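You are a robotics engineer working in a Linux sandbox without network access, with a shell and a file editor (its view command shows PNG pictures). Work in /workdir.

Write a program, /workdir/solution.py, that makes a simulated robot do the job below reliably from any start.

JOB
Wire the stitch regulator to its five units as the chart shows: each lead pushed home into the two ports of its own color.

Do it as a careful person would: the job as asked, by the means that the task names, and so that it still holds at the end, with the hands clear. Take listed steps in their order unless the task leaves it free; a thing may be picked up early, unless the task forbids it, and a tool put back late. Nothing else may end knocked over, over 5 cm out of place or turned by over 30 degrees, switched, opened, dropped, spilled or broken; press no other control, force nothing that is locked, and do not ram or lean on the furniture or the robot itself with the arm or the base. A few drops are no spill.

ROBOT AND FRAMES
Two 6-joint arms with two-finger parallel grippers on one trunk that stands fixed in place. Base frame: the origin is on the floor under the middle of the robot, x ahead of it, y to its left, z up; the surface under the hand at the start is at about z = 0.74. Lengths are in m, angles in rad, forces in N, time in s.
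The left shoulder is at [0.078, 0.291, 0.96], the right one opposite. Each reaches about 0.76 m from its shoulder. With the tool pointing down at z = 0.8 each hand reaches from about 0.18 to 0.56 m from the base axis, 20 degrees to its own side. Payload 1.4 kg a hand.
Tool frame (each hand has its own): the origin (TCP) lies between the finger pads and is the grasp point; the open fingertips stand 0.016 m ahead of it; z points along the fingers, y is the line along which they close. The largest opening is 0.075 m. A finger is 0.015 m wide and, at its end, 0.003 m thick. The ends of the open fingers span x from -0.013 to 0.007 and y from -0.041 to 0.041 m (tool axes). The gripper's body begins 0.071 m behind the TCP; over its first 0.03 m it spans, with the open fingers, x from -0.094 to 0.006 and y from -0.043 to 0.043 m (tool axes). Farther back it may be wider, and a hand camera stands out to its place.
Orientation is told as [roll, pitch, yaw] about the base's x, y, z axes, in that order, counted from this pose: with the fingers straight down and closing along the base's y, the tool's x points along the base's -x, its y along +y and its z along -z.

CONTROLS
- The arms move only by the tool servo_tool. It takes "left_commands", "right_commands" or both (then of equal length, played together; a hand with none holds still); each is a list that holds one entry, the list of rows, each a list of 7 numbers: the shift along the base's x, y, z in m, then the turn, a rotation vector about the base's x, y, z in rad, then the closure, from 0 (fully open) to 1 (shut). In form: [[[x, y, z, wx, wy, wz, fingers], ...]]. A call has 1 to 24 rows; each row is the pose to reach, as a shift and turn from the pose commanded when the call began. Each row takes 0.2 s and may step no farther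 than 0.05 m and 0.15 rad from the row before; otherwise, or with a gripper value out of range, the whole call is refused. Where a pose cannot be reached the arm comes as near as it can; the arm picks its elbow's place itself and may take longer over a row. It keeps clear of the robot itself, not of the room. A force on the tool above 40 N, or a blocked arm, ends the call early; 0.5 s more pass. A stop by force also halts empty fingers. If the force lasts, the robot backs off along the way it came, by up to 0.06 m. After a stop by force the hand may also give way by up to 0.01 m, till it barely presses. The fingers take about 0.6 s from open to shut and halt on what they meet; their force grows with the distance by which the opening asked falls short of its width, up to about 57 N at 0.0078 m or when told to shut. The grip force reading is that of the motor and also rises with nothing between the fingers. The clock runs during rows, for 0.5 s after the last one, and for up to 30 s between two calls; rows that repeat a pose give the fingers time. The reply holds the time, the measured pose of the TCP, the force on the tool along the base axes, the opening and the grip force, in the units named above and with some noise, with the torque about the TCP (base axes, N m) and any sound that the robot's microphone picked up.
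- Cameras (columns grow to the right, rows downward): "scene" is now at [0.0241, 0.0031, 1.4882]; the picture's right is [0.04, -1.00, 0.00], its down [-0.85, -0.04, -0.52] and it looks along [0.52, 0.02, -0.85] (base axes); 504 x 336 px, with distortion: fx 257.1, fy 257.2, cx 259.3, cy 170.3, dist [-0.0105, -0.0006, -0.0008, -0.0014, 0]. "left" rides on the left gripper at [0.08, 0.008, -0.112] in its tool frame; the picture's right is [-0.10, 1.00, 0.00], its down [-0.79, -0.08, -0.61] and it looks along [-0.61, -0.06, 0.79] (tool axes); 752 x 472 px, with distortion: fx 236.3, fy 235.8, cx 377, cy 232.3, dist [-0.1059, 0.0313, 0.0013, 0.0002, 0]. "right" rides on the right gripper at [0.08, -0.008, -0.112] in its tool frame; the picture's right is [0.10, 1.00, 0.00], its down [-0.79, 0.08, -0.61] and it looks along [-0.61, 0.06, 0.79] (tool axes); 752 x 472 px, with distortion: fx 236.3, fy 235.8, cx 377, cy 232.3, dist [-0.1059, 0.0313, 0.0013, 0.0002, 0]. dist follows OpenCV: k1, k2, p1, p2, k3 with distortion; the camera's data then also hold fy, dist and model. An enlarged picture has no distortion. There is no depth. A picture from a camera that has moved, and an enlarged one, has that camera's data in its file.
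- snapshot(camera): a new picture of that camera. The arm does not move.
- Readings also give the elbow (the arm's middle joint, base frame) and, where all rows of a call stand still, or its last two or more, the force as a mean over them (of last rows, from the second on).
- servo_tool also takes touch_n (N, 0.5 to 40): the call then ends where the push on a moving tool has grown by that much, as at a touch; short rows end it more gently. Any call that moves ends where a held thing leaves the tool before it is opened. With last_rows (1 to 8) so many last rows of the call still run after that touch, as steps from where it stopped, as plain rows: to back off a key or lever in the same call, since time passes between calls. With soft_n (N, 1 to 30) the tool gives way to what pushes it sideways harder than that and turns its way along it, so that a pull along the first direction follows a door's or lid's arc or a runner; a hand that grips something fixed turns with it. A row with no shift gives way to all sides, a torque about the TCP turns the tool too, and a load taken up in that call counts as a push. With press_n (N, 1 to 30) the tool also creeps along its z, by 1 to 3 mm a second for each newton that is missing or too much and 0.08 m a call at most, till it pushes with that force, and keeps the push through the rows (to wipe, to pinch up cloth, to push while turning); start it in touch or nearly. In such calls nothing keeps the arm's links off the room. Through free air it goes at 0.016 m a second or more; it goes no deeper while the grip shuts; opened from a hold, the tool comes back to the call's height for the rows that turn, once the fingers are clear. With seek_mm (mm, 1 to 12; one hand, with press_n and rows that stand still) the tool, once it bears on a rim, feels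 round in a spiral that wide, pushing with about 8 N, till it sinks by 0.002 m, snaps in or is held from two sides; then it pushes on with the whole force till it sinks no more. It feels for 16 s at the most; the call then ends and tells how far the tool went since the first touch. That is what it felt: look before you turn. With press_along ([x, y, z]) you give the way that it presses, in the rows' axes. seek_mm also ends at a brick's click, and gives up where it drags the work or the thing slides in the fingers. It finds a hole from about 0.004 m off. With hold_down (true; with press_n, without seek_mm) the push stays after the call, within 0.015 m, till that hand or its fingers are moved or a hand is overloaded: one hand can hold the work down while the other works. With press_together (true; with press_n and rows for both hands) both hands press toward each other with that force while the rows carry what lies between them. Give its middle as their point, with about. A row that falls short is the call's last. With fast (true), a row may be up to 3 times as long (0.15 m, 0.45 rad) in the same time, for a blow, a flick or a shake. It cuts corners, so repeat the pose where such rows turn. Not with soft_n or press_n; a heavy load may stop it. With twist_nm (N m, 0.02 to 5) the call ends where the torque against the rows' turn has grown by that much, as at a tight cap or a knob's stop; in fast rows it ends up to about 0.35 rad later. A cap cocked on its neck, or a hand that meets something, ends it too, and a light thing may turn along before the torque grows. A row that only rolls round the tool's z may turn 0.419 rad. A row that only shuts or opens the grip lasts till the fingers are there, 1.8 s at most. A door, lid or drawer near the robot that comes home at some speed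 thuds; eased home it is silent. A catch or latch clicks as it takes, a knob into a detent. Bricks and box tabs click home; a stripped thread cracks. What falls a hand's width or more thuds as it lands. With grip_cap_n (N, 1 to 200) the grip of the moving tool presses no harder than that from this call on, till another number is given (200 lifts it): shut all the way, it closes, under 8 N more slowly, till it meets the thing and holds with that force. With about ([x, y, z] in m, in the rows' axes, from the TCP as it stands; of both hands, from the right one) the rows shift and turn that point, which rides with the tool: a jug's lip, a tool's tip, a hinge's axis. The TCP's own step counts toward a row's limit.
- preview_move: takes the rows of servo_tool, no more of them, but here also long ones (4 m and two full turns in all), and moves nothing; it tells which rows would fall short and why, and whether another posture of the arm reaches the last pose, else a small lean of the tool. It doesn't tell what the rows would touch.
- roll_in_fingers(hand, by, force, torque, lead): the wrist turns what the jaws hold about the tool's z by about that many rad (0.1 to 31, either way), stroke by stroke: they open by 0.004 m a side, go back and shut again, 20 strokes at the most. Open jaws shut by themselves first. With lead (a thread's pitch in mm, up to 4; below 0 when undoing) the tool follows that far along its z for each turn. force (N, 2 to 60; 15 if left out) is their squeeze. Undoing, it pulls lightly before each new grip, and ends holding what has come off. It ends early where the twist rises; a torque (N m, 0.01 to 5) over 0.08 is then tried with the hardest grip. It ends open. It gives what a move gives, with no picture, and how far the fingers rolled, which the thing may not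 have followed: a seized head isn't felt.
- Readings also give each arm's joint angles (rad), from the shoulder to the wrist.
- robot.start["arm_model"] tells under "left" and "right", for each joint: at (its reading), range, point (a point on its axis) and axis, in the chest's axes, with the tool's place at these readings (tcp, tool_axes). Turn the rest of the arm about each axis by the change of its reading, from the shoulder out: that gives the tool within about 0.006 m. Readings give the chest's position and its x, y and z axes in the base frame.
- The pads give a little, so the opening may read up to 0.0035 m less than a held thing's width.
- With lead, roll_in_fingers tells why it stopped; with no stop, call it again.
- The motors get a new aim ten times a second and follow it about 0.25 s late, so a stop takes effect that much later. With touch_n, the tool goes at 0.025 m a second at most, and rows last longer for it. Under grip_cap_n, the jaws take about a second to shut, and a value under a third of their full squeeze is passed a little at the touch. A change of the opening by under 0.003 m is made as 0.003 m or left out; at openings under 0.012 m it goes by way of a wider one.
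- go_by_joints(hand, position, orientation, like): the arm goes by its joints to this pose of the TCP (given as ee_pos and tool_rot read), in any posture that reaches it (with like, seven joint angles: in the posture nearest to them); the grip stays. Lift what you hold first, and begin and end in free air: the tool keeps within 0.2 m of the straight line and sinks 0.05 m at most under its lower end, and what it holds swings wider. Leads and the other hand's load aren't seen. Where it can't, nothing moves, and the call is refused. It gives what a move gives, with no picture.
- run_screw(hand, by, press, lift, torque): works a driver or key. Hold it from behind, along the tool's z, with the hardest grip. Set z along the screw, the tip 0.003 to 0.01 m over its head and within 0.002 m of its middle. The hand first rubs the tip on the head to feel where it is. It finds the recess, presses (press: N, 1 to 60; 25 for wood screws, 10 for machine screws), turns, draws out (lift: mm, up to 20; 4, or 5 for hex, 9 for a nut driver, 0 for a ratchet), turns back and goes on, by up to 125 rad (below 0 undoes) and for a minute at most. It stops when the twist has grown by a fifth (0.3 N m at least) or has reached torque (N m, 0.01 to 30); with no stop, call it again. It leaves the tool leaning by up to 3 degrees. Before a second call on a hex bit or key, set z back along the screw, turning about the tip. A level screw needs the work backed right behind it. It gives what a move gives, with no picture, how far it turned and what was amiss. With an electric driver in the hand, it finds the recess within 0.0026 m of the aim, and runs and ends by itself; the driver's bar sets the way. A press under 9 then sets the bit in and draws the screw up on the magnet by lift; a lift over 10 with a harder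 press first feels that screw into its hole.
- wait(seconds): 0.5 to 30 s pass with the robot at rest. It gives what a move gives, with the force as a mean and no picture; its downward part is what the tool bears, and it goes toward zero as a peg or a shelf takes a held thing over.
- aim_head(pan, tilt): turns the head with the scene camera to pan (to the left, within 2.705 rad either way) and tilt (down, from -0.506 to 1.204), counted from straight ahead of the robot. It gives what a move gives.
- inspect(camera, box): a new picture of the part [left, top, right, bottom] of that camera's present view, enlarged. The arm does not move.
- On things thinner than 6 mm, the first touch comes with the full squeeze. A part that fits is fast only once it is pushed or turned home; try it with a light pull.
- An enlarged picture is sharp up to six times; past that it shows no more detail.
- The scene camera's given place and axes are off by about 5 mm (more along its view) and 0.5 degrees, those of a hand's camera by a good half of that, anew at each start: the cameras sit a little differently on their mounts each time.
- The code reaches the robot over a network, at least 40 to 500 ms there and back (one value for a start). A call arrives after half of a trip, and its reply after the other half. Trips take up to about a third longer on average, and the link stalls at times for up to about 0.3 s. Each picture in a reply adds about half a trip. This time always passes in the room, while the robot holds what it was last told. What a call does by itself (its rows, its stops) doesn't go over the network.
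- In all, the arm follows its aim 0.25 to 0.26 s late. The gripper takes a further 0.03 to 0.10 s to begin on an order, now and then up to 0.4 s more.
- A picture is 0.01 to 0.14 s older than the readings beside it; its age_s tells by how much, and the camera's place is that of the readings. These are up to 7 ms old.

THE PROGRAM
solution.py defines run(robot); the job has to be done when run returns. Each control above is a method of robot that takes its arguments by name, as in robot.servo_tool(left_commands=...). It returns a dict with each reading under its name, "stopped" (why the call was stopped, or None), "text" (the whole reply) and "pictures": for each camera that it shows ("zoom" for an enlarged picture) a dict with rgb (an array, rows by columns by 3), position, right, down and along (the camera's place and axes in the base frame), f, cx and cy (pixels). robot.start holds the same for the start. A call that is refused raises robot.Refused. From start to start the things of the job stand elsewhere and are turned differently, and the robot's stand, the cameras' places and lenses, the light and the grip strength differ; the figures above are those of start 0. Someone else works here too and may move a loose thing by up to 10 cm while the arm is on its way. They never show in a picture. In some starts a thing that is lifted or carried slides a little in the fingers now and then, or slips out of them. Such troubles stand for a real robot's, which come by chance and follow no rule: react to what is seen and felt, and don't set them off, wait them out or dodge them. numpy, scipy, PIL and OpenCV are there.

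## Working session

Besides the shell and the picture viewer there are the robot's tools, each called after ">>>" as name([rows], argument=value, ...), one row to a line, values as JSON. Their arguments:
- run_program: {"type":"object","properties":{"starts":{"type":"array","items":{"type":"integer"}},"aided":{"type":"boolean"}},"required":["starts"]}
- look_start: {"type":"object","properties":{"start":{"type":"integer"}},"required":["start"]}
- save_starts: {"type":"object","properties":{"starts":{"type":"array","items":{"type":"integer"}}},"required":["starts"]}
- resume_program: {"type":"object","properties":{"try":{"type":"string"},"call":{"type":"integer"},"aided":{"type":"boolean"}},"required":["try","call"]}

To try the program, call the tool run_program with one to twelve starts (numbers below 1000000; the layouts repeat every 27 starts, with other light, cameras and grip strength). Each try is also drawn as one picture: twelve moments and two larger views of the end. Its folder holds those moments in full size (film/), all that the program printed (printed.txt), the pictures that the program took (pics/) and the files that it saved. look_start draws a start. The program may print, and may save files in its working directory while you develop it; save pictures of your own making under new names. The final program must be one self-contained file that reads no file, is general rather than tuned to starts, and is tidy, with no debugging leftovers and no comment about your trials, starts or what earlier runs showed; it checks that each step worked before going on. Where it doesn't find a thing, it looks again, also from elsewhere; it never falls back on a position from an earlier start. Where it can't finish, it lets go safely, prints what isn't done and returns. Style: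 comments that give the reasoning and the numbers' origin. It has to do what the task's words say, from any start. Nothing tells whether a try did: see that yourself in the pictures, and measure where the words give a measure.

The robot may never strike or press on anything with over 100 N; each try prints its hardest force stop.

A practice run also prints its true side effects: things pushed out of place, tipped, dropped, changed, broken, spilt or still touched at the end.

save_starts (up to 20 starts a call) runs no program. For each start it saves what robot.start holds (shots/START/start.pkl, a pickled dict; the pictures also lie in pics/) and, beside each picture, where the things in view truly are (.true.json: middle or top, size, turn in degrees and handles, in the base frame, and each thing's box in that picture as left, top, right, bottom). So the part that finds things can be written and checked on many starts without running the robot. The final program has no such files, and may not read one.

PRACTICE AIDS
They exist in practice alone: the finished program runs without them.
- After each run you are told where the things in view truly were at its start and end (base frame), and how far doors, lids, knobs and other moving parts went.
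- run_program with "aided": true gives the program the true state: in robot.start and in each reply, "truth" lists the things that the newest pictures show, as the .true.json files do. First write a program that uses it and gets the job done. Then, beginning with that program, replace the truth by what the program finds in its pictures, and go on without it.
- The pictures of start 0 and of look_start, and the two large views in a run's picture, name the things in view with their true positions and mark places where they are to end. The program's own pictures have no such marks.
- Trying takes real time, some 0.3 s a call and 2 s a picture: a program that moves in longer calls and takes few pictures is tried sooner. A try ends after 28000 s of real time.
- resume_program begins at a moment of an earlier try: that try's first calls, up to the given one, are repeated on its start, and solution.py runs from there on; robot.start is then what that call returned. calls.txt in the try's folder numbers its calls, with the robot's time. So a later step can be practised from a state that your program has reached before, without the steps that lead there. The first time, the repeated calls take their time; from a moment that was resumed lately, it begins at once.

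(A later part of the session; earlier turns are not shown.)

>>> run_program(starts=[14,15,16,17,18,19,20,21,22,23])

```text
start 14: the program ran to its end; ended at 1859 s after 1265 calls; force stops 0; side effects: none; picture: runs/050_start14/film.png
truly, at the start (base frame, m): black lead middle [0.461, 0.364, 0.743]; black plug middle [0.37, 0.425, 0.747], turned 79.0 degrees; black plug middle [0.354, 0.342, 0.747], turned 79.0 degrees; yellow lead middle [0.511, 0.246, 0.744]; yellow plug middle [0.443, 0.236, 0.747], turned 129.0 degrees; yellow plug middle [0.496, 0.171, 0.747], turned 129.0 degrees; green lead middle [0.531, 0.044, 0.743]; green plug middle [0.475, 0.071, 0.747], turned 100.0 degrees; green plug middle [0.489, -0.012, 0.747], turned 100.0 degrees; blue lead middle [0.518, -0.156, 0.743]; blue plug middle [0.462, -0.168, 0.747], turned 91.0 degrees; blue plug middle [0.463, -0.252, 0.747], turned 91.0 degrees; red lead middle [0.464, -0.263, 0.743]; red plug middle [0.349, -0.261, 0.747], turned 111.0 degrees; red plug middle [0.379, -0.339, 0.747], turned 111.0 degrees
truly, at the end (base frame, m): black lead middle [0.49, 0.271, 0.761]; black plug middle [0.53, 0.385, 0.782], turned -90.0 degrees; black plug middle [0.53, 0.15, 0.782], turned -90.0 degrees; yellow lead middle [0.478, 0.186, 0.768]; yellow plug middle [0.531, 0.305, 0.782], turned -90.0 degrees; yellow plug middle [0.531, 0.1, 0.782], turned -91.0 degrees; green lead middle [0.475, 0.162, 0.771]; green plug middle [0.531, 0.05, 0.782], turned -90.0 degrees; green plug middle [0.531, 0.228, 0.782], turned -90.0 degrees; blue lead middle [0.493, -0.08, 0.76]; blue plug middle [0.529, 0.0, 0.782], turned -90.0 degrees; blue plug middle [0.529, -0.155, 0.782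], turned -90.0 degrees; red lead middle [0.481, -0.152, 0.761]; red plug middle [0.54, -0.05, 0.782], turned -90.0 degrees; red plug middle [0.54, -0.265, 0.782], turned -90.0 degrees
Setback with the yellow lead: the fingers did not get round the plug
Setback with the yellow lead: the fingers did not get round the plug
Setback with the yellow lead: the fingers did not get round the plug
Setback with the yellow lead: the fingers did not get round the plug
Setback with the yellow lead: the fingers did not get round the plug
Setback with the yellow lead: the fingers did not get round the plug
Setback with the yellow lead: the fingers did not get round the plug
Setback with the yellow lead: the fingers did not get round the plug
Setback with the yellow lead: the fingers did not get round the plug
Setback with the yellow lead: the fingers did not get round the plug
Setback with the yellow lead: the fingers did not get round the plug
Setback with the yellow lead: the fingers did not get round the plug
Setback with the yellow lead: the fingers did not get round the plug
Setback with the yellow lead: the fingers did not get round the plug
Setback with the yellow lead: the fingers did not get round the plug
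Setback with the yellow lead: the fingers did not get round the plug
Setback with the yellow lead: the fingers did not get round the plug
Setback with the yellow lead: the fingers did not get round the plug
Setback with the yellow lead: the fingers did not get round the plug
Setback with the yellow lead: the fingers did not get round the plug
Setback with the yellow lead: the fingers did not get round the plug
Setback with the yellow lead: the fingers did not get round the plug
Setback with the yellow lead: the fingers did not get round the plug
Setback with the yellow lead: the fingers did not get round the plug
Setback with the yellow lead: the fingers did not get round the plug
Setback with the yellow lead: the fingers did not get round the plug
Setback with the yellow lead: the fingers did not get round the plug
Setback with the yellow lead: the fingers did not get round the plug
Setback with the yellow lead: the fingers did not get round the plug
Setback with the yellow lead: the fingers did not get round the plug
Setback with the yellow lead: the fingers did not get round the plug
Setback with the yellow lead: the fingers did not get round the plug
Setback with the yellow lead: the fingers did not get round the plug
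Setback with the black lead: the fingers do not hold the plug alone
All ten plugs are home.

start 15: the program ran to its end; ended at 860 s after 526 calls; force stops 0; side effects: none; picture: runs/050_start15/film.png
truly, at the start (base frame, m): black lead middle [0.474, 0.329, 0.747]; black plug middle [0.431, 0.433, 0.747], turned 84.0 degrees; black plug middle [0.422, 0.349, 0.747], turned 84.0 degrees; yellow lead middle [0.422, 0.21, 0.743]; yellow plug middle [0.312, 0.21, 0.747], turned 112.0 degrees; yellow plug middle [0.344, 0.132, 0.747], turned 112.0 degrees; green lead middle [0.413, 0.062, 0.743]; green plug middle [0.304, 0.079, 0.747], turned 104.0 degrees; green plug middle [0.324, -0.002, 0.747], turned 104.0 degrees; blue lead middle [0.458, -0.164, 0.743]; blue plug middle [0.404, -0.125, 0.747], turned 59.0 degrees; blue plug middle [0.36, -0.197, 0.747], turned 59.0 degrees; red lead middle [0.455, -0.33, 0.743]; red plug middle [0.36, -0.322, 0.747], turned 93.0 degrees; red plug middle [0.364, -0.406, 0.747], turned 93.0 degrees
truly, at the end (base frame, m): black lead middle [0.443, 0.218, 0.771]; black plug middle [0.48, 0.335, 0.782], turned -90.0 degrees; black plug middle [0.48, 0.1, 0.782], turned -90.0 degrees; yellow lead middle [0.457, 0.157, 0.76]; yellow plug middle [0.482, 0.255, 0.782], turned -90.0 degrees; yellow plug middle [0.481, 0.05, 0.782], turned -90.0 degrees; green lead middle [0.388, 0.09, 0.759]; green plug middle [0.481, 0.001, 0.782], turned -92.0 degrees; green plug middle [0.481, 0.178, 0.782], turned -90.0 degrees; blue lead middle [0.47, -0.132, 0.761]; blue plug middle [0.48, -0.05, 0.782], turned -90.0 degrees; blue plug middle [0.479, -0.205, 0.782], turned -90.0 degrees; red lead middle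 [0.423, -0.213, 0.761]; red plug middle [0.49, -0.1, 0.782], turned -90.0 degrees; red plug middle [0.489, -0.315, 0.782], turned -90.0 degrees; quilting thread cone middle [0.425, 0.55, 0.79], turned -90.0 degrees
All ten plugs are home.

start 16: the program ran to its end; ended at 843 s after 557 calls; force stops 0; side effects: none; picture: runs/050_start16/film.png
truly, at the start (base frame, m): black lead middle [0.469, 0.372, 0.743]; black plug middle [0.361, 0.359, 0.747], turned 120.0 degrees; black plug middle [0.403, 0.286, 0.747], turned 120.0 degrees; yellow lead middle [0.463, 0.078, 0.743]; yellow plug middle [0.379, 0.138, 0.747], turned 82.0 degrees; yellow plug middle [0.345, 0.05, 0.747], turned 86.0 degrees; green lead middle [0.476, 0.064, 0.744]; green plug middle [0.367, 0.092, 0.747], turned 97.0 degrees; green plug middle [0.383, 0.009, 0.747], turned 98.0 degrees; blue lead middle [0.518, -0.094, 0.743]; blue plug middle [0.437, -0.046, 0.747], turned 95.0 degrees; blue plug middle [0.444, -0.129, 0.747], turned 95.0 degrees; red lead middle [0.518, -0.27, 0.743]; red plug middle [0.453, -0.239, 0.747], turned 69.0 degrees; red plug middle [0.423, -0.317, 0.747], turned 69.0 degrees
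truly, at the end (base frame, m): black lead middle [0.506, 0.27, 0.761]; black plug middle [0.53, 0.385, 0.782], turned -90.0 degrees; black plug middle [0.53, 0.15, 0.782], turned -90.0 degrees; yellow lead middle [0.493, 0.202, 0.761]; yellow plug middle [0.531, 0.305, 0.782], turned -90.0 degrees; yellow plug middle [0.531, 0.1, 0.782], turned -90.0 degrees; green lead middle [0.453, 0.141, 0.768]; green plug middle [0.531, 0.05, 0.782], turned -90.0 degrees; green plug middle [0.531, 0.228, 0.782], turned -90.0 degrees; blue lead middle [0.517, -0.078, 0.759]; blue plug middle [0.529, 0.0, 0.782], turned -90.0 degrees; blue plug middle [0.529, -0.155, 0.782], turned -90.0 degrees; red lead middle [0.478, -0.158, 0.764]; red plug middle [0.54, -0.05, 0.782], turned -90.0 degrees; red plug middle [0.54, -0.265, 0.782], turned 22.0 degrees
All ten plugs are home.

start 17: the program ran to its end; ended at 1107 s after 624 calls; force stops 0; side effects: none; picture: runs/050_start17/film.png
truly, at the start (base frame, m): black lead middle [0.477, 0.397, 0.743]; black plug middle [0.419, 0.436, 0.747], turned 89.0 degrees; black plug middle [0.417, 0.352, 0.747], turned 89.0 degrees; yellow lead middle [0.389, 0.259, 0.743]; yellow plug middle [0.295, 0.317, 0.747], turned 81.0 degrees; yellow plug middle [0.282, 0.234, 0.747], turned 81.0 degrees; green lead middle [0.451, 0.106, 0.743]; green plug middle [0.343, 0.12, 0.747], turned 127.0 degrees; green plug middle [0.394, 0.053, 0.748], turned 127.0 degrees; blue lead middle [0.377, 0.042, 0.743]; blue plug middle [0.269, 0.035, 0.747], turned 116.0 degrees; blue plug middle [0.306, -0.04, 0.747], turned 116.0 degrees; red lead middle [0.459, -0.21, 0.743]; red plug middle [0.354, -0.216, 0.747], turned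 121.0 degrees; red plug middle [0.398, -0.288, 0.747], turned 121.0 degrees
truly, at the end (base frame, m): black lead middle [0.446, 0.293, 0.763]; black plug middle [0.48, 0.2, 0.782], turned -90.0 degrees; black plug middle [0.48, 0.435, 0.782], turned 90.0 degrees; yellow lead middle [0.449, 0.243, 0.763]; yellow plug middle [0.481, 0.355, 0.782], turned -90.0 degrees; yellow plug middle [0.481, 0.15, 0.783], turned -90.0 degrees; green lead middle [0.46, 0.218, 0.763]; green plug middle [0.481, 0.1, 0.782], turned 90.0 degrees; green plug middle [0.482, 0.278, 0.782], turned -90.0 degrees; blue lead middle [0.454, -0.009, 0.763]; blue plug middle [0.479, 0.05, 0.782], turned -90.0 degrees; blue plug middle [0.479, -0.105, 0.782], turned -90.0 degrees; red lead middle [0.419, -0.111, 0.759]; red plug middle [0.49, 0.0, 0.782], turned -90.0 degrees; red plug middle [0.49, -0.215, 0.782], turned -90.0 degrees
All ten plugs are home.

start 18: the program ran to its end; ended at 2405 s after 1149 calls; force stops 0; side effects: none; picture: runs/050_start18/film.png
truly, at the start (base frame, m): black lead middle [0.515, 0.269, 0.743]; black plug middle [0.432, 0.334, 0.747], turned 94.0 degrees; black plug middle [0.438, 0.251, 0.747], turned 94.0 degrees; yellow lead middle [0.521, 0.117, 0.744]; yellow plug middle [0.439, 0.166, 0.747], turned 122.0 degrees; yellow plug middle [0.483, 0.095, 0.747], turned 122.0 degrees; green lead middle [0.527, -0.053, 0.743]; green plug middle [0.461, -0.019, 0.747], turned 96.0 degrees; green plug middle [0.47, -0.102, 0.747], turned 96.0 degrees; blue lead middle [0.526, -0.216, 0.743]; blue plug middle [0.487, -0.184, 0.747], turned 82.0 degrees; blue plug middle [0.475, -0.267, 0.747], turned 82.0 degrees; red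 lead middle [0.518, -0.398, 0.743]; red plug middle [0.45, -0.39, 0.747], turned 79.0 degrees; red plug middle [0.434, -0.473, 0.747], turned 79.0 degrees
truly, at the end (base frame, m): black lead middle [0.493, 0.162, 0.758]; black plug middle [0.53, 0.285, 0.782], turned -90.0 degrees; black plug middle [0.53, 0.05, 0.782], turned -90.0 degrees; yellow lead middle [0.505, 0.085, 0.77]; yellow plug middle [0.531, 0.205, 0.782], turned -90.0 degrees; yellow plug middle [0.531, 0.0, 0.782], turned -90.0 degrees; green lead middle [0.441, 0.049, 0.759]; green plug middle [0.345, 0.147, 0.747], turned 33.0 degrees; green plug middle [0.531, -0.05, 0.782], turned -90.0 degrees; blue lead middle [0.489, -0.171, 0.765]; blue plug middle [0.529, -0.1, 0.782], turned -90.0 degrees; blue plug middle [0.529, -0.255, 0.782], turned -89.0 degrees; red lead middle [0.48, -0.26, 0.775]; red plug middle [0.54, -0.15, 0.782], turned -90.0 degrees; red plug middle [0.54, -0.365, 0.782], turned -90.0 degrees; quilting thread cone middle [0.475, 0.5, 0.79], turned -90.0 degrees
Setback with the red lead: the fingers do not hold the plug alone
Setback with the yellow lead: the fingers do not hold the plug alone
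Setback with the green lead: no free way
Setback with the green lead: no free way
Setback with the green lead: no free way
Setback with the green lead: no free way
Setback with the green lead: no free way
Setback with the green lead: no free way
Setback with the green lead: no free way
Setback with the green lead: no free way
Setback with the green lead: no free way
Setback with the green lead: no free way
Setback with the green lead: no free way
Setback with the green lead: no free way
Setback with the green lead: no free way
Setback with the green lead: no free way
Setback with the green lead: no free way
Setback with the green lead: no free way
Setback with the green lead: no free way
Setback with the green lead: no free way
Setback with the green lead: no free way
Setback with the green lead: no free way
Setback with the green lead: no free way
Setback with the green lead: no free way
Setback with the green lead: no free way
Not done: the green lead is not home in its unit.

start 19: the program ran to its end; ended at 1202 s after 681 calls; force stops 0; side effects: none; picture: runs/050_start19/film.png
truly, at the start (base frame, m): black lead middle [0.501, 0.405, 0.743]; black plug middle [0.406, 0.469, 0.747], turned 97.0 degrees; black plug middle [0.416, 0.386, 0.747], turned 97.0 degrees; yellow lead middle [0.514, 0.138, 0.744]; yellow plug middle [0.45, 0.139, 0.747], turned 81.0 degrees; yellow plug middle [0.437, 0.056, 0.747], turned 81.0 degrees; green lead middle [0.454, 0.04, 0.743]; green plug middle [0.366, 0.088, 0.747], turned 73.0 degrees; green plug middle [0.342, 0.007, 0.747], turned 73.0 degrees; blue lead middle [0.516, -0.091, 0.743]; blue plug middle [0.437, -0.036, 0.747], turned 87.0 degrees; blue plug middle [0.433, -0.12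, 0.747], turned 87.0 degrees; red lead middle [0.51, -0.266, 0.743]; red plug middle [0.412, -0.287, 0.747], turned 127.0 degrees; red plug middle [0.463, -0.354, 0.747], turned 127.0 degrees
truly, at the end (base frame, m): black lead middle [0.465, 0.274, 0.76]; black plug middle [0.53, 0.385, 0.782], turned -90.0 degrees; black plug middle [0.53, 0.15, 0.782], turned -90.0 degrees; yellow lead middle [0.492, 0.202, 0.765]; yellow plug middle [0.531, 0.305, 0.782], turned -90.0 degrees; yellow plug middle [0.531, 0.1, 0.782], turned -90.0 degrees; green lead middle [0.515, 0.147, 0.784]; green plug middle [0.531, 0.05, 0.782], turned 90.0 degrees; green plug middle [0.531, 0.228, 0.782], turned -90.0 degrees; blue lead middle [0.52, -0.072, 0.76]; blue plug middle [0.53, 0.0, 0.782], turned -90.0 degrees; blue plug middle [0.529, -0.155, 0.782], turned -90.0 degrees; red lead middle [0.469, -0.161, 0.76]; red plug middle [0.54, -0.05, 0.782], turned -90.0 degrees; red plug middle [0.54, -0.265, 0.782], turned -90.0 degrees
Setback with the green lead: no free way
Setback with the green lead: no free way
All ten plugs are home.

start 20: the program ran to its end; ended at 904 s after 540 calls; force stops 0; side effects: none; picture: runs/050_start20/film.png
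truly, at the start (base frame, m): black lead middle [0.442, 0.427, 0.743]; black plug middle [0.333, 0.436, 0.747], turned 109.0 degrees; black plug middle [0.36, 0.356, 0.747], turned 109.0 degrees; yellow lead middle [0.5, 0.215, 0.743]; yellow plug middle [0.392, 0.237, 0.747], turned 125.0 degrees; yellow plug middle [0.44, 0.169, 0.747], turned 125.0 degrees; green lead middle [0.494, 0.046, 0.743]; green plug middle [0.402, 0.091, 0.747], turned 81.0 degrees; green plug middle [0.389, 0.008, 0.747], turned 81.0 degrees; blue lead middle [0.528, -0.105, 0.753]; blue plug middle [0.458, -0.047, 0.747], turned 110.0 degrees; blue plug middle [0.486, -0.126, 0.747], turned 110.0 degrees; red lead middle [0.517, -0.265, 0.743]; red plug middle [0.429, -0.246, 0.747], turned 92.0 degrees; red plug middle [0.432, -0.33, 0.747], turned 92.0 degrees
truly, at the end (base frame, m): black lead middle [0.45, 0.269, 0.762]; black plug middle [0.53, 0.385, 0.782], turned -90.0 degrees; black plug middle [0.53, 0.15, 0.782], turned -90.0 degrees; yellow lead middle [0.496, 0.195, 0.76]; yellow plug middle [0.531, 0.305, 0.782], turned -90.0 degrees; yellow plug middle [0.532, 0.1, 0.782], turned -90.0 degrees; green lead middle [0.441, 0.131, 0.758]; green plug middle [0.531, 0.05, 0.782], turned -90.0 degrees; green plug middle [0.531, 0.228, 0.782], turned -89.0 degrees; blue lead middle [0.485, -0.079, 0.775]; blue plug middle [0.529, 0.0, 0.782], turned -90.0 degrees; blue plug middle [0.529, -0.155, 0.782], turned -90.0 degrees; red lead middle [0.469, -0.159, 0.761]; red plug middle [0.54, -0.05, 0.782], turned -90.0 degrees; red plug middle [0.54, -0.265, 0.782], turned -90.0 degrees
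All ten plugs are home.

start 21: the program ran to its end; ended at 938 s after 576 calls; force stops 0; side effects: none; picture: runs/050_start21/film.png
truly, at the start (base frame, m): black lead middle [0.527, 0.362, 0.743]; black plug middle [0.466, 0.422, 0.747], turned 87.0 degrees; black plug middle [0.462, 0.338, 0.747], turned 87.0 degrees; yellow lead middle [0.515, 0.198, 0.744]; yellow plug middle [0.448, 0.251, 0.747], turned 71.0 degrees; yellow plug middle [0.42, 0.172, 0.747], turned 71.0 degrees; green lead middle [0.443, 0.082, 0.743]; green plug middle [0.336, 0.111, 0.747], turned 97.0 degrees; green plug middle [0.346, 0.028, 0.747], turned 97.0 degrees; blue lead middle [0.521, -0.112, 0.743]; blue plug middle [0.442, -0.092, 0.747], turned 100.0 degrees; blue plug middle [0.457, -0.175, 0.747], turned 100.0 degrees; red lead middle [0.515, -0.268, 0.743]; red plug middle [0.417, -0.277, 0.747], turned 114.0 degrees; red plug middle [0.452, -0.354, 0.747], turned 114.0 degrees
truly, at the end (base frame, m): black lead middle [0.48, 0.265, 0.763]; black plug middle [0.53, 0.385, 0.782], turned -90.0 degrees; black plug middle [0.53, 0.15, 0.782], turned -90.0 degrees; yellow lead middle [0.518, 0.2, 0.762]; yellow plug middle [0.531, 0.305, 0.782], turned -90.0 degrees; yellow plug middle [0.531, 0.1, 0.782], turned -91.0 degrees; green lead middle [0.437, 0.139, 0.761]; green plug middle [0.531, 0.05, 0.782], turned -90.0 degrees; green plug middle [0.531, 0.228, 0.782], turned -90.0 degrees; blue lead middle [0.492, -0.074, 0.757]; blue plug middle [0.529, 0.0, 0.782], turned -90.0 degrees; blue plug middle [0.529, -0.155, 0.782], turned -90.0 degrees; red lead middle [0.462, -0.16, 0.761]; red plug middle [0.54, -0.05, 0.782], turned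 -90.0 degrees; red plug middle [0.54, -0.265, 0.782], turned -90.0 degrees
All ten plugs are home.

start 22: the program ran to its end; ended at 1044 s after 680 calls; force stops 0; side effects: none; picture: runs/050_start22/film.png
truly, at the start (base frame, m): black lead middle [0.483, 0.307, 0.743]; black plug middle [0.375, 0.304, 0.747], turned 115.0 degrees; black plug middle [0.41, 0.227, 0.747], turned 115.0 degrees; yellow lead middle [0.458, 0.11, 0.743]; yellow plug middle [0.363, 0.17, 0.747], turned 85.0 degrees; yellow plug middle [0.355, 0.086, 0.747], turned 85.0 degrees; green lead middle [0.512, -0.005, 0.743]; green plug middle [0.437, 0.082, 0.747], turned 93.0 degrees; green plug middle [0.441, -0.002, 0.747], turned 93.0 degrees; blue lead middle [0.417, -0.184, 0.743]; blue plug middle [0.317, -0.122, 0.747], turned 89.0 degrees; blue plug middle [0.316, -0.206, 0.747], turned 89.0 degrees; red lead middle [0.524, -0.294, 0.743]; red plug middle [0.458, -0.205, 0.748], turned 95.0 degrees; red plug middle [0.465, -0.289, 0.747], turned 95.0 degrees
truly, at the end (base frame, m): black lead middle [0.506, 0.167, 0.761]; black plug middle [0.53, 0.285, 0.782], turned -90.0 degrees; black plug middle [0.53, 0.05, 0.782], turned -90.0 degrees; yellow lead middle [0.509, 0.096, 0.759]; yellow plug middle [0.531, 0.205, 0.782], turned -90.0 degrees; yellow plug middle [0.531, 0.0, 0.782], turned -90.0 degrees; green lead middle [0.501, 0.03, 0.767]; green plug middle [0.531, 0.128, 0.782], turned -90.0 degrees; green plug middle [0.531, -0.05, 0.782], turned -90.0 degrees; blue lead middle [0.493, -0.163, 0.761]; blue plug middle [0.529, -0.1, 0.782], turned -90.0 degrees; blue plug middle [0.529, -0.255, 0.782], turned -90.0 degrees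; red lead middle [0.503, -0.262, 0.767]; red plug middle [0.54, -0.15, 0.782], turned -90.0 degrees; red plug middle [0.54, -0.365, 0.782], turned -90.0 degrees; quilting thread cone middle [0.475, 0.5, 0.79], turned -90.0 degrees
Setback with the black lead: the plug did not go in
All ten plugs are home.

start 23: the program ran to its end; ended at 909 s after 560 calls; force stops 0; side effects: none; picture: runs/050_start23/film.png
truly, at the start (base frame, m): black lead middle [0.456, 0.433, 0.743]; black plug middle [0.375, 0.515, 0.747], turned 89.0 degrees; black plug middle [0.374, 0.431, 0.747], turned 89.0 degrees; yellow lead middle [0.452, 0.374, 0.746]; yellow plug middle [0.35, 0.391, 0.747], turned 103.0 degrees; yellow plug middle [0.37, 0.309, 0.747], turned 103.0 degrees; green lead middle [0.401, 0.165, 0.743]; green plug middle [0.297, 0.2, 0.747], turned 94.0 degrees; green plug middle [0.302, 0.117, 0.747], turned 94.0 degrees; blue lead middle [0.378, 0.009, 0.743]; blue plug middle [0.288, 0.069, 0.747], turned 79.0 degrees; blue plug middle [0.272, -0.014, 0.747], turned 79.0 degrees; red lead middle [0.419, -0.206, 0.743]; red plug middle [0.332, -0.133, 0.747], turned 72.0 degrees; red plug middle [0.305, -0.212, 0.747], turned 72.0 degrees; wiring chart middle [0.711, 0.158, 0.873], turned -88.0 degrees
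truly, at the end (base frame, m): black lead middle [0.403, 0.327, 0.759]; black plug middle [0.48, 0.2, 0.782], turned -90.0 degrees; black plug middle [0.48, 0.435, 0.782], turned -90.0 degrees; yellow lead middle [0.461, 0.263, 0.761]; yellow plug middle [0.482, 0.355, 0.782], turned -90.0 degrees; yellow plug middle [0.481, 0.15, 0.782], turned -91.0 degrees; green lead middle [0.45, 0.182, 0.763]; green plug middle [0.481, 0.278, 0.782], turned -90.0 degrees; green plug middle [0.481, 0.1, 0.782], turned -90.0 degrees; blue lead middle [0.385, -0.028, 0.761]; blue plug middle [0.48, -0.105, 0.782], turned -90.0 degrees; blue plug middle [0.479, 0.05, 0.782], turned -90.0 degrees; red lead middle [0.456, -0.11, 0.761]; red plug middle [0.49, 0.0, 0.782], turned -90.0 degrees; red plug middle [0.49, -0.215, 0.782], turned -90.0 degrees
Setback with the yellow lead: the fingers do not hold the plug alone
All ten plugs are home.
```

View /workdir/runs/050_start18/film.png

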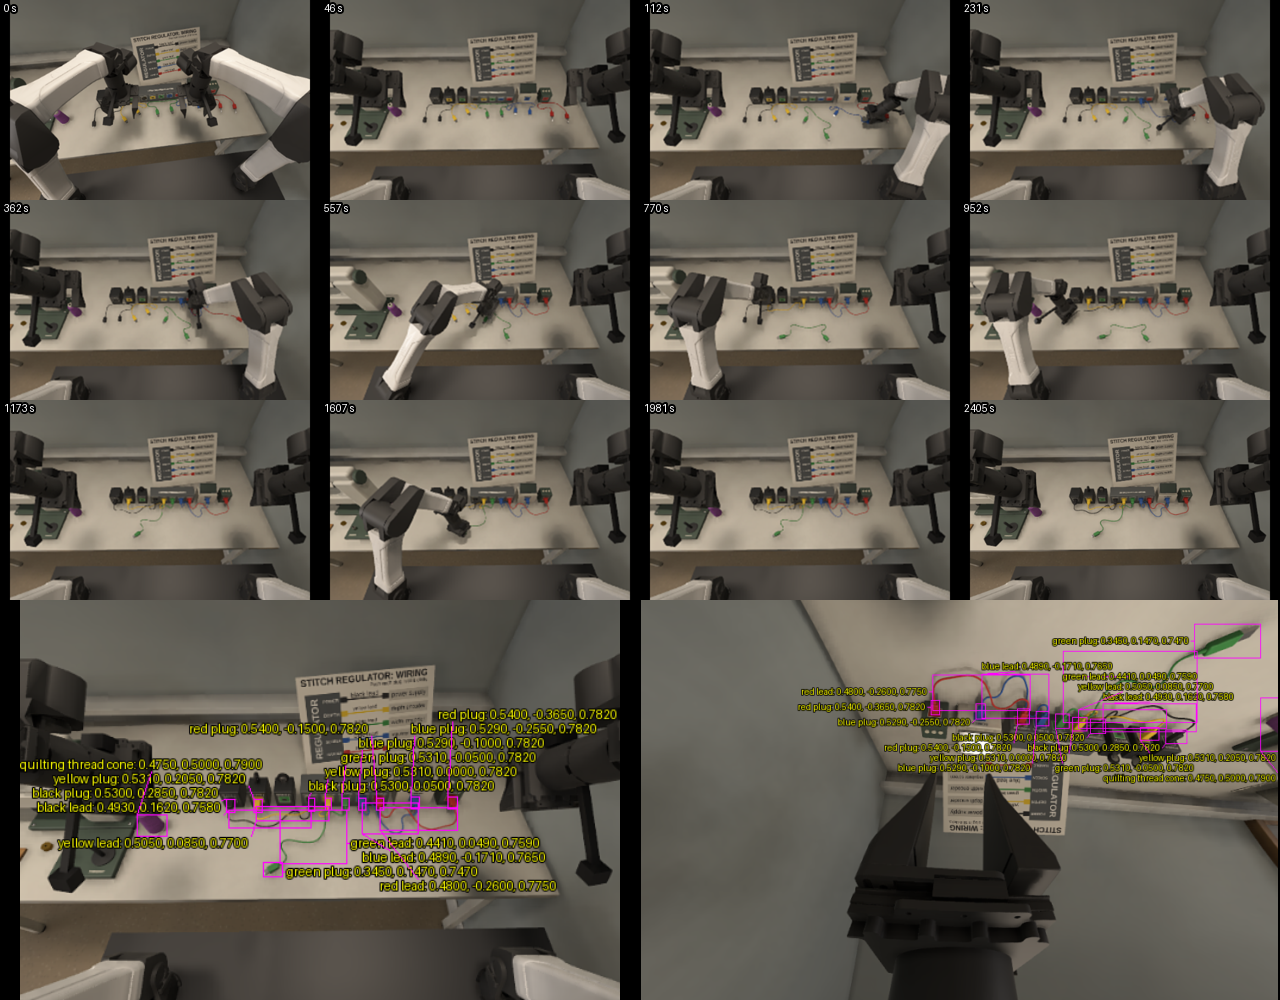

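View /workdir/runs/050_start14/film.png

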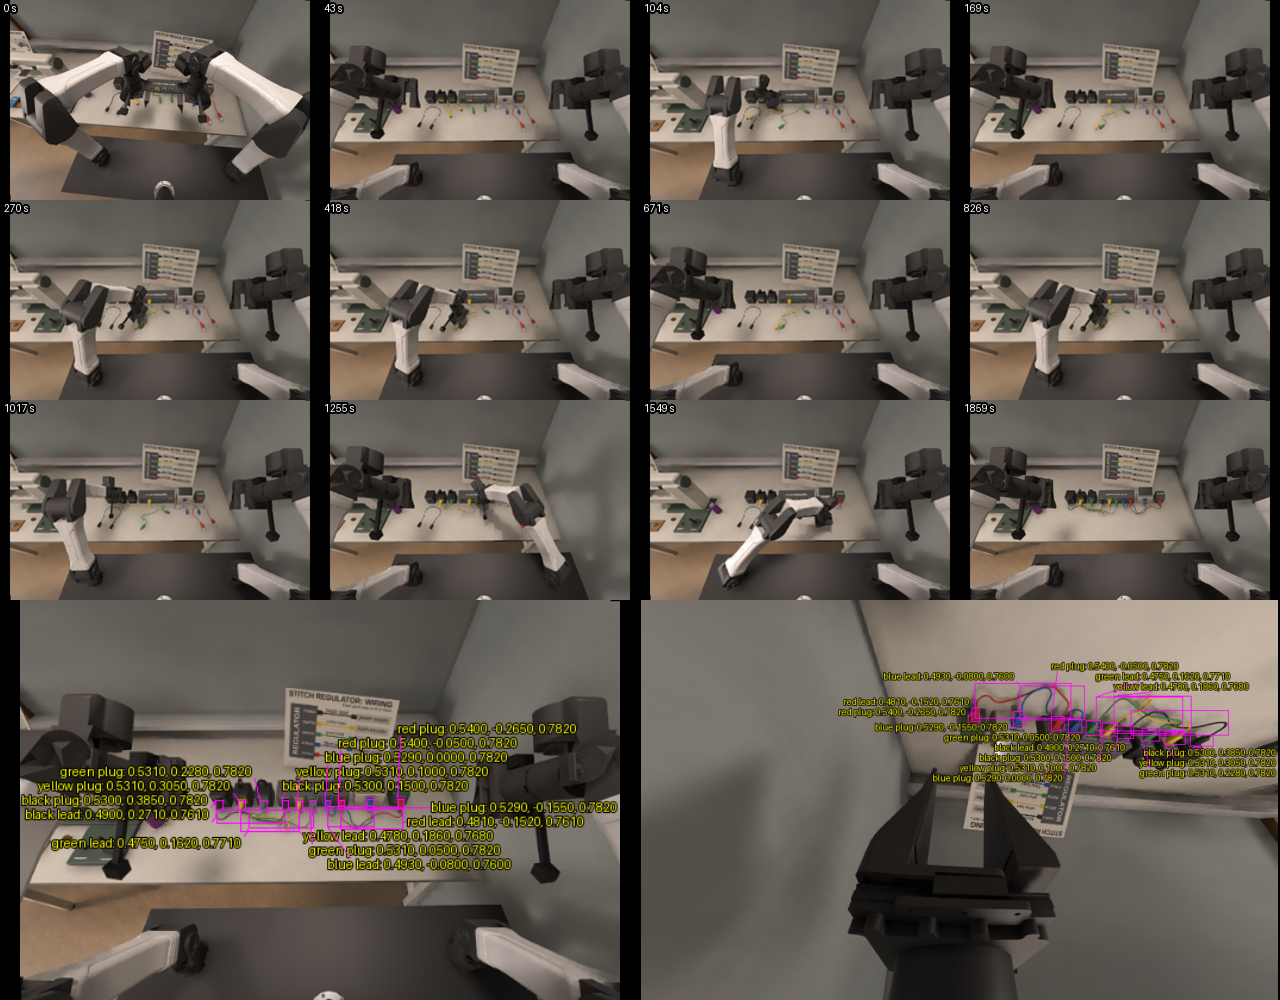

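```bash
cd /workdir && ls runs/050_start18 && ls runs/050_start18/pics | wc -l && sed -n '560,640p' runs/050_start18/calls.txt | cut -c1-140; cat exp/auto.py exp/few.py
```

```text
calls.txt
film
film.png
pics
printed.txt
solution.py
904
560 1089.0 s snapshot
561 1091.0 s servo_tool
562 1094.6 s servo_tool
563 1095.0 s snapshot
564 1096.8 s servo_tool
565 1098.3 s servo_tool
566 1100.2 s servo_tool
567 1104.2 s servo_tool
568 1104.6 s inspect
569 1106.4 s inspect
570 1108.8 s inspect
571 1112.3 s go_by_joints
572 1115.9 s servo_tool
573 1116.3 s inspect
574 1118.5 s servo_tool
575 1119.0 s inspect
576 1121.1 s servo_tool
577 1121.5 s inspect
578 1123.4 s servo_tool
579 1128.6 s servo_tool
580 1130.5 s servo_tool
581 1132.0 s servo_tool
582 1133.9 s servo_tool
583 1139.1 s servo_tool
584 1139.5 s inspect
585 1141.2 s inspect
586 1143.5 s inspect
587 1147.2 s go_by_joints
588 1150.8 s servo_tool
589 1151.2 s inspect
590 1153.5 s servo_tool
591 1153.9 s inspect
592 1155.9 s servo_tool
593 1156.3 s inspect
594 1158.2 s servo_tool
595 1162.3 s servo_tool
596 1164.2 s servo_tool
597 1165.8 s servo_tool
598 1167.7 s servo_tool
599 1172.9 s servo_tool
600 1173.3 s inspect
601 1175.0 s inspect
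602 1177.3 s inspect
603 1181.4 s go_by_joints
604 1183.3 s servo_tool
605 1183.7 s inspect
606 1185.3 s inspect
607 1187.6 s inspect
608 1192.3 s go_by_joints
609 1195.9 s servo_tool
610 1196.5 s inspect
611 1198.7 s servo_tool
612 1199.1 s inspect
613 1201.2 s servo_tool
614 1201.6 s inspect
615 1203.4 s servo_tool
616 1207.6 s servo_tool
617 1209.5 s servo_tool
618 1211.0 s servo_tool
619 1212.9 s servo_tool
620 1218.1 s servo_tool
621 1218.5 s inspect
622 1220.2 s inspect
623 1222.5 s inspect
624 1227.4 s go_by_joints
625 1229.3 s servo_tool
626 1229.7 s inspect
627 1231.4 s inspect
628 1233.6 s inspect
629 1238.5 s go_by_joints
630 1242.2 s servo_tool
631 1242.5 s inspect
632 1244.8 s servo_tool
633 1245.2 s inspect
634 1247.3 s servo_tool
635 1247.6 s inspect
636 1249.4 s servo_tool
637 1253.6 s servo_tool
638 1255.5 s servo_tool
639 1257.1 s servo_tool
640 1259.0 s servo_tool

def preset(job):
    r=SPY.snapshot(camera='scene'); job.head.look(); F=[]
    for t in r.get('truth',[]):
        if t['name'].endswith(' plug') and t['centre'][2]>0.775:
            p=job.space.row.inv()(t['centre'])
            n=min(ports_of(t['name'].split()[0]),key=lambda n:abs(PORTS[n][1]-p[1]))
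            if p[0]>-0.03 and abs(PORTS[n][1]-p[1])<0.02: F.append(n)
    note('FILLED',F); [job.space.fill(n,BODY) for n in F]; job.space.snapped|=set(F)

STEPS=4
```

```bash
cd /workdir && ls runs/050_start14/pics | sort -n | sed -n '1,400p' | tr '\n' ' ' | cut -c1-1500; echo; grep -n go_by runs/050_start14/calls.txt | awk '{print $1,$2}' | cut -d: -f2 | tr '\n' ';' ; echo; grep -n go_by runs/050_start18/calls.txt | awk '{print $1,$2}' | cut -d: -f2 | tr '\n' ';'; ls shots
```

```text
000_left.json 000_left.png 000_right.json 000_right.png 000_scene.json 000_scene.png 005_scene.json 005_scene.png 006_zoom.json 006_zoom.png 007_zoom.json 007_zoom.png 010_left.json 010_left.png 011_zoom.json 011_zoom.png 014_left.json 014_left.png 016_left.json 016_left.png 019_left.json 019_left.png 024_right.json 024_right.png 025_zoom.json 025_zoom.png 027_right.json 027_right.png 030_right.json 030_right.png 032_right.json 032_right.png 035_zoom.json 035_zoom.png 036_zoom.json 036_zoom.png 037_zoom.json 037_zoom.png 041_zoom.json 041_zoom.png 044_zoom.json 044_zoom.png 046_zoom.json 046_zoom.png 055_zoom.json 055_zoom.png 056_zoom.json 056_zoom.png 057_zoom.json 057_zoom.png 061_zoom.json 061_zoom.png 064_zoom.json 064_zoom.png 066_zoom.json 066_zoom.png 075_zoom.json 075_zoom.png 076_zoom.json 076_zoom.png 077_zoom.json 077_zoom.png 081_zoom.json 081_zoom.png 083_zoom.json 083_zoom.png 085_zoom.json 085_zoom.png 089_zoom.json 089_zoom.png 091_left.json 091_left.png 094_zoom.json 094_zoom.png 097_left.json 097_left.png 103_left.json 103_left.png 107_left.json 107_left.png 109_left.json 109_left.png 115_zoom.json 115_zoom.png 116_zoom.json 116_zoom.png 117_zoom.json 117_zoom.png 121_zoom.json 121_zoom.png 123_zoom.json 123_zoom.png 125_zoom.json 125_zoom.png 128_zoom.json 128_zoom.png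 130_zoom.json 130_zoom.png 132_zoom.json 132_zoom.png 134_zoom.json 134_zoom.png 137_zoom.json 137_zoom.png 138_zoom.json 138_zoom.png 139_zoom.json 139_zoom.png 142_zoom.json 142_zoom.png 1

7 7.5;18 22.5;32 43.1;48 72.4;64 99.2;98 151.4;117 174.3;136 197.6;155 220.8;174 243.2;193 267.0;212 291.0;231 314.7;250 338.1;269 361.7;288 385.5;307 409.2;326 432.9;345 456.7;364 480.5;383 504.8;402 528.9;421 553.0;440 576.6;459 599.8;478 623.4;497 647.0;516 670.8;535 693.5;554 717.1;573 741.2;592 765.1;611 789.7;630 813.5;649 837.7;668 862.0;687 886.2;706 909.8;725 933.7;741 960.3;784 1032.1;800 1060.9;843 1120.9;878 1190.0;894 1217.4;937 1286.8;953 1314.8;994 1395.3;1010 1429.5;1026 1461.5;1055 1507.4;1070 1534.0;1086 1562.6;1128 1636.9;1144 1668.9;1185 1734.8;1224 1794.4;
7 9.4;18 28.3;32 59.3;48 96.2;64 131.4;105 206.6;154 299.5;170 333.8;211 407.6;239 459.1;286 549.8;302 584.7;344 664.4;361 698.0;381 734.3;415 809.5;431 851.4;480 942.0;496 973.7;530 1037.1;571 1112.3;587 1147.2;603 1181.4;608 1192.3;624 1227.4;629 1238.5;645 1273.1;661 1308.7;677 1343.1;682 1354.6;698 1390.1;703 1401.5;719 1437.0;724 1448.3;740 1483.6;745 1495.3;761 1531.0;766 1542.8;782 1578.7;787 1590.4;803 1625.9;808 1637.8;824 1673.7;829 1685.5;845 1721.1;850 1732.8;866 1766.5;871 1777.0;887 1810.8;892 1821.6;908 1857.4;913 1869.7;929 1905.6;934 1917.7;950 1953.8;966 1991.2;982 2026.8;987 2038.6;1003 2074.0;1008 2085.9;1024 2122.1;1029 2133.7;1045 2169.0;1050 2181.5;1066 2217.9;1071 2229.4;1087 2264.3;1092 2275.9;1108 2312.8;1113 2325.6;1129 2362.1;1134 2374.5;0
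1
10
11
12
13
2
3
4
5
6
7
8
9
```

```bash
cd /workdir && cat > an63.py <<'EOF'
import sys,glob,cv2,numpy as np
ims=[]
for a in sys.argv[2:]:
    f=glob.glob(f'runs/{sys.argv[1]}/pics/{int(a):03d}_*.png')[0]
    im=cv2.resize(cv2.imread(f),(600,377)); cv2.putText(im,a,(4,16),0,0.6,(255,0,255),2); ims.append(im)
while len(ims)%3: ims.append(ims[0]*0)
cv2.imwrite('o.png',np.vstack([np.hstack(ims[i:i+3]) for i in range(0,len(ims),3)]))
EOF
python3 an63.py 050_start14 36 76 116 121 125 128 134 138 146; ls runs/050_start14/pics | sort -n | grep png | awk -F_ '$1>700 && $1<765{printf "%s ",$1}'
```

```text
703 705 707 709 711 713 715 717 718 719 722 724 726 729 731 733 735 737 738 739 742 744 746 748 750 752 754 756 757 758 761 763 Traceback (most recent call last):
  File "/workdir/an63.py", line 4, in <module>
    f=glob.glob(f'runs/{sys.argv[1]}/pics/{int(a):03d}_*.png')[0]
      ~~~~~~~~~~~~~~~~~~~~~~~~~~~~~~~~~~~~~~~~~~~~~~~~~~~~~~~~^^^
IndexError: list index out of range
```

View /workdir/o.png

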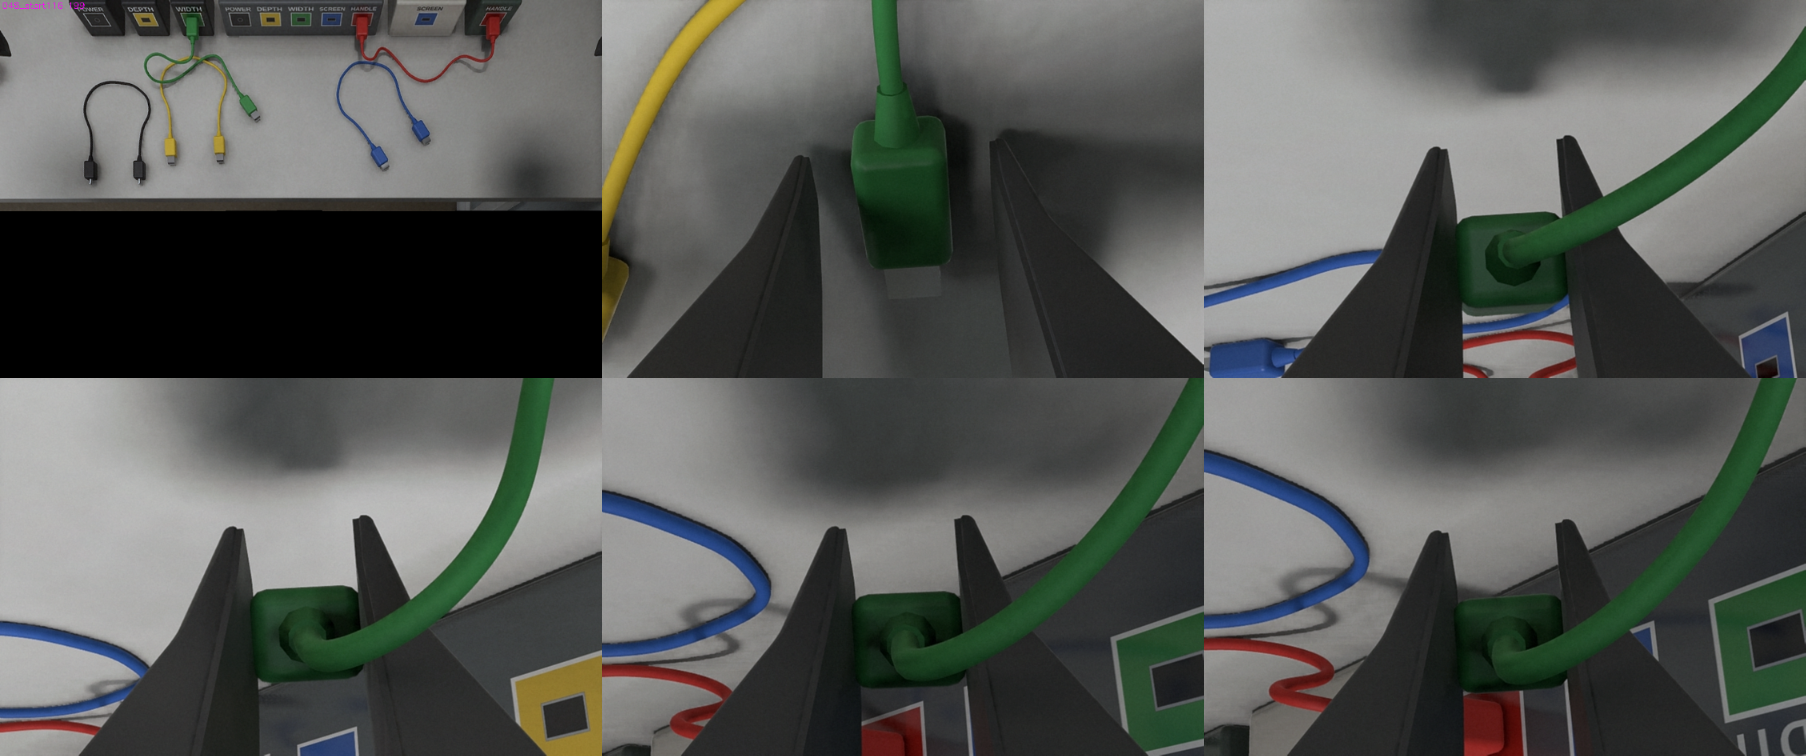

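```bash
cd /workdir && ls && wc -l src/* solution.py && cmp solution.py sol_050.py && echo same
```

```text
__pycache__
an1.py
an10.py
an11.py
an12.py
an13.py
an14.py
an15.py
an16.py
an17.py
an2.py
an3.py
an30.py
an31.py
an32.py
an33.py
an34.py
an35.py
an36.py
an4.py
an40.py
an41.py
an42.py
an43.py
an44.py
an45.py
an46.py
an47.py
an48.py
an49.py
an5.py
an50.py
an51.py
an52.py
an53.py
an54.py
an55.py
an56.py
an57.py
an58.py
an59.py
an6.py
an60.py
an61.py
an62.py
an63.py
an7.py
an8.py
an9.py
b.sh
ba.py
brief.py
dev.py
e1.py
ed.py
exp
final.py
fing.pkl
fing2.pkl
kin.py
mont.py
o.png
pics
runs
shots
sol_050.py
solution.py
src
src_022
src_029
src_030
src_032
src_033
src_035
src_044
src_048
src_049
start0
sub.py
t1.py
t2.py
vis0.py
    95 src/a_geo.py
   192 src/b_see.py
   198 src/c_plug.py
    53 src/d_fingers.py
   240 src/e_hand.py
    61 src/f_room.py
   143 src/g_space.py
    94 src/h_layout.py
   220 src/i_plan.py
   515 src/j_skills.py
   104 src/k_run.py
  1897 solution.py
  3812 total
same
```

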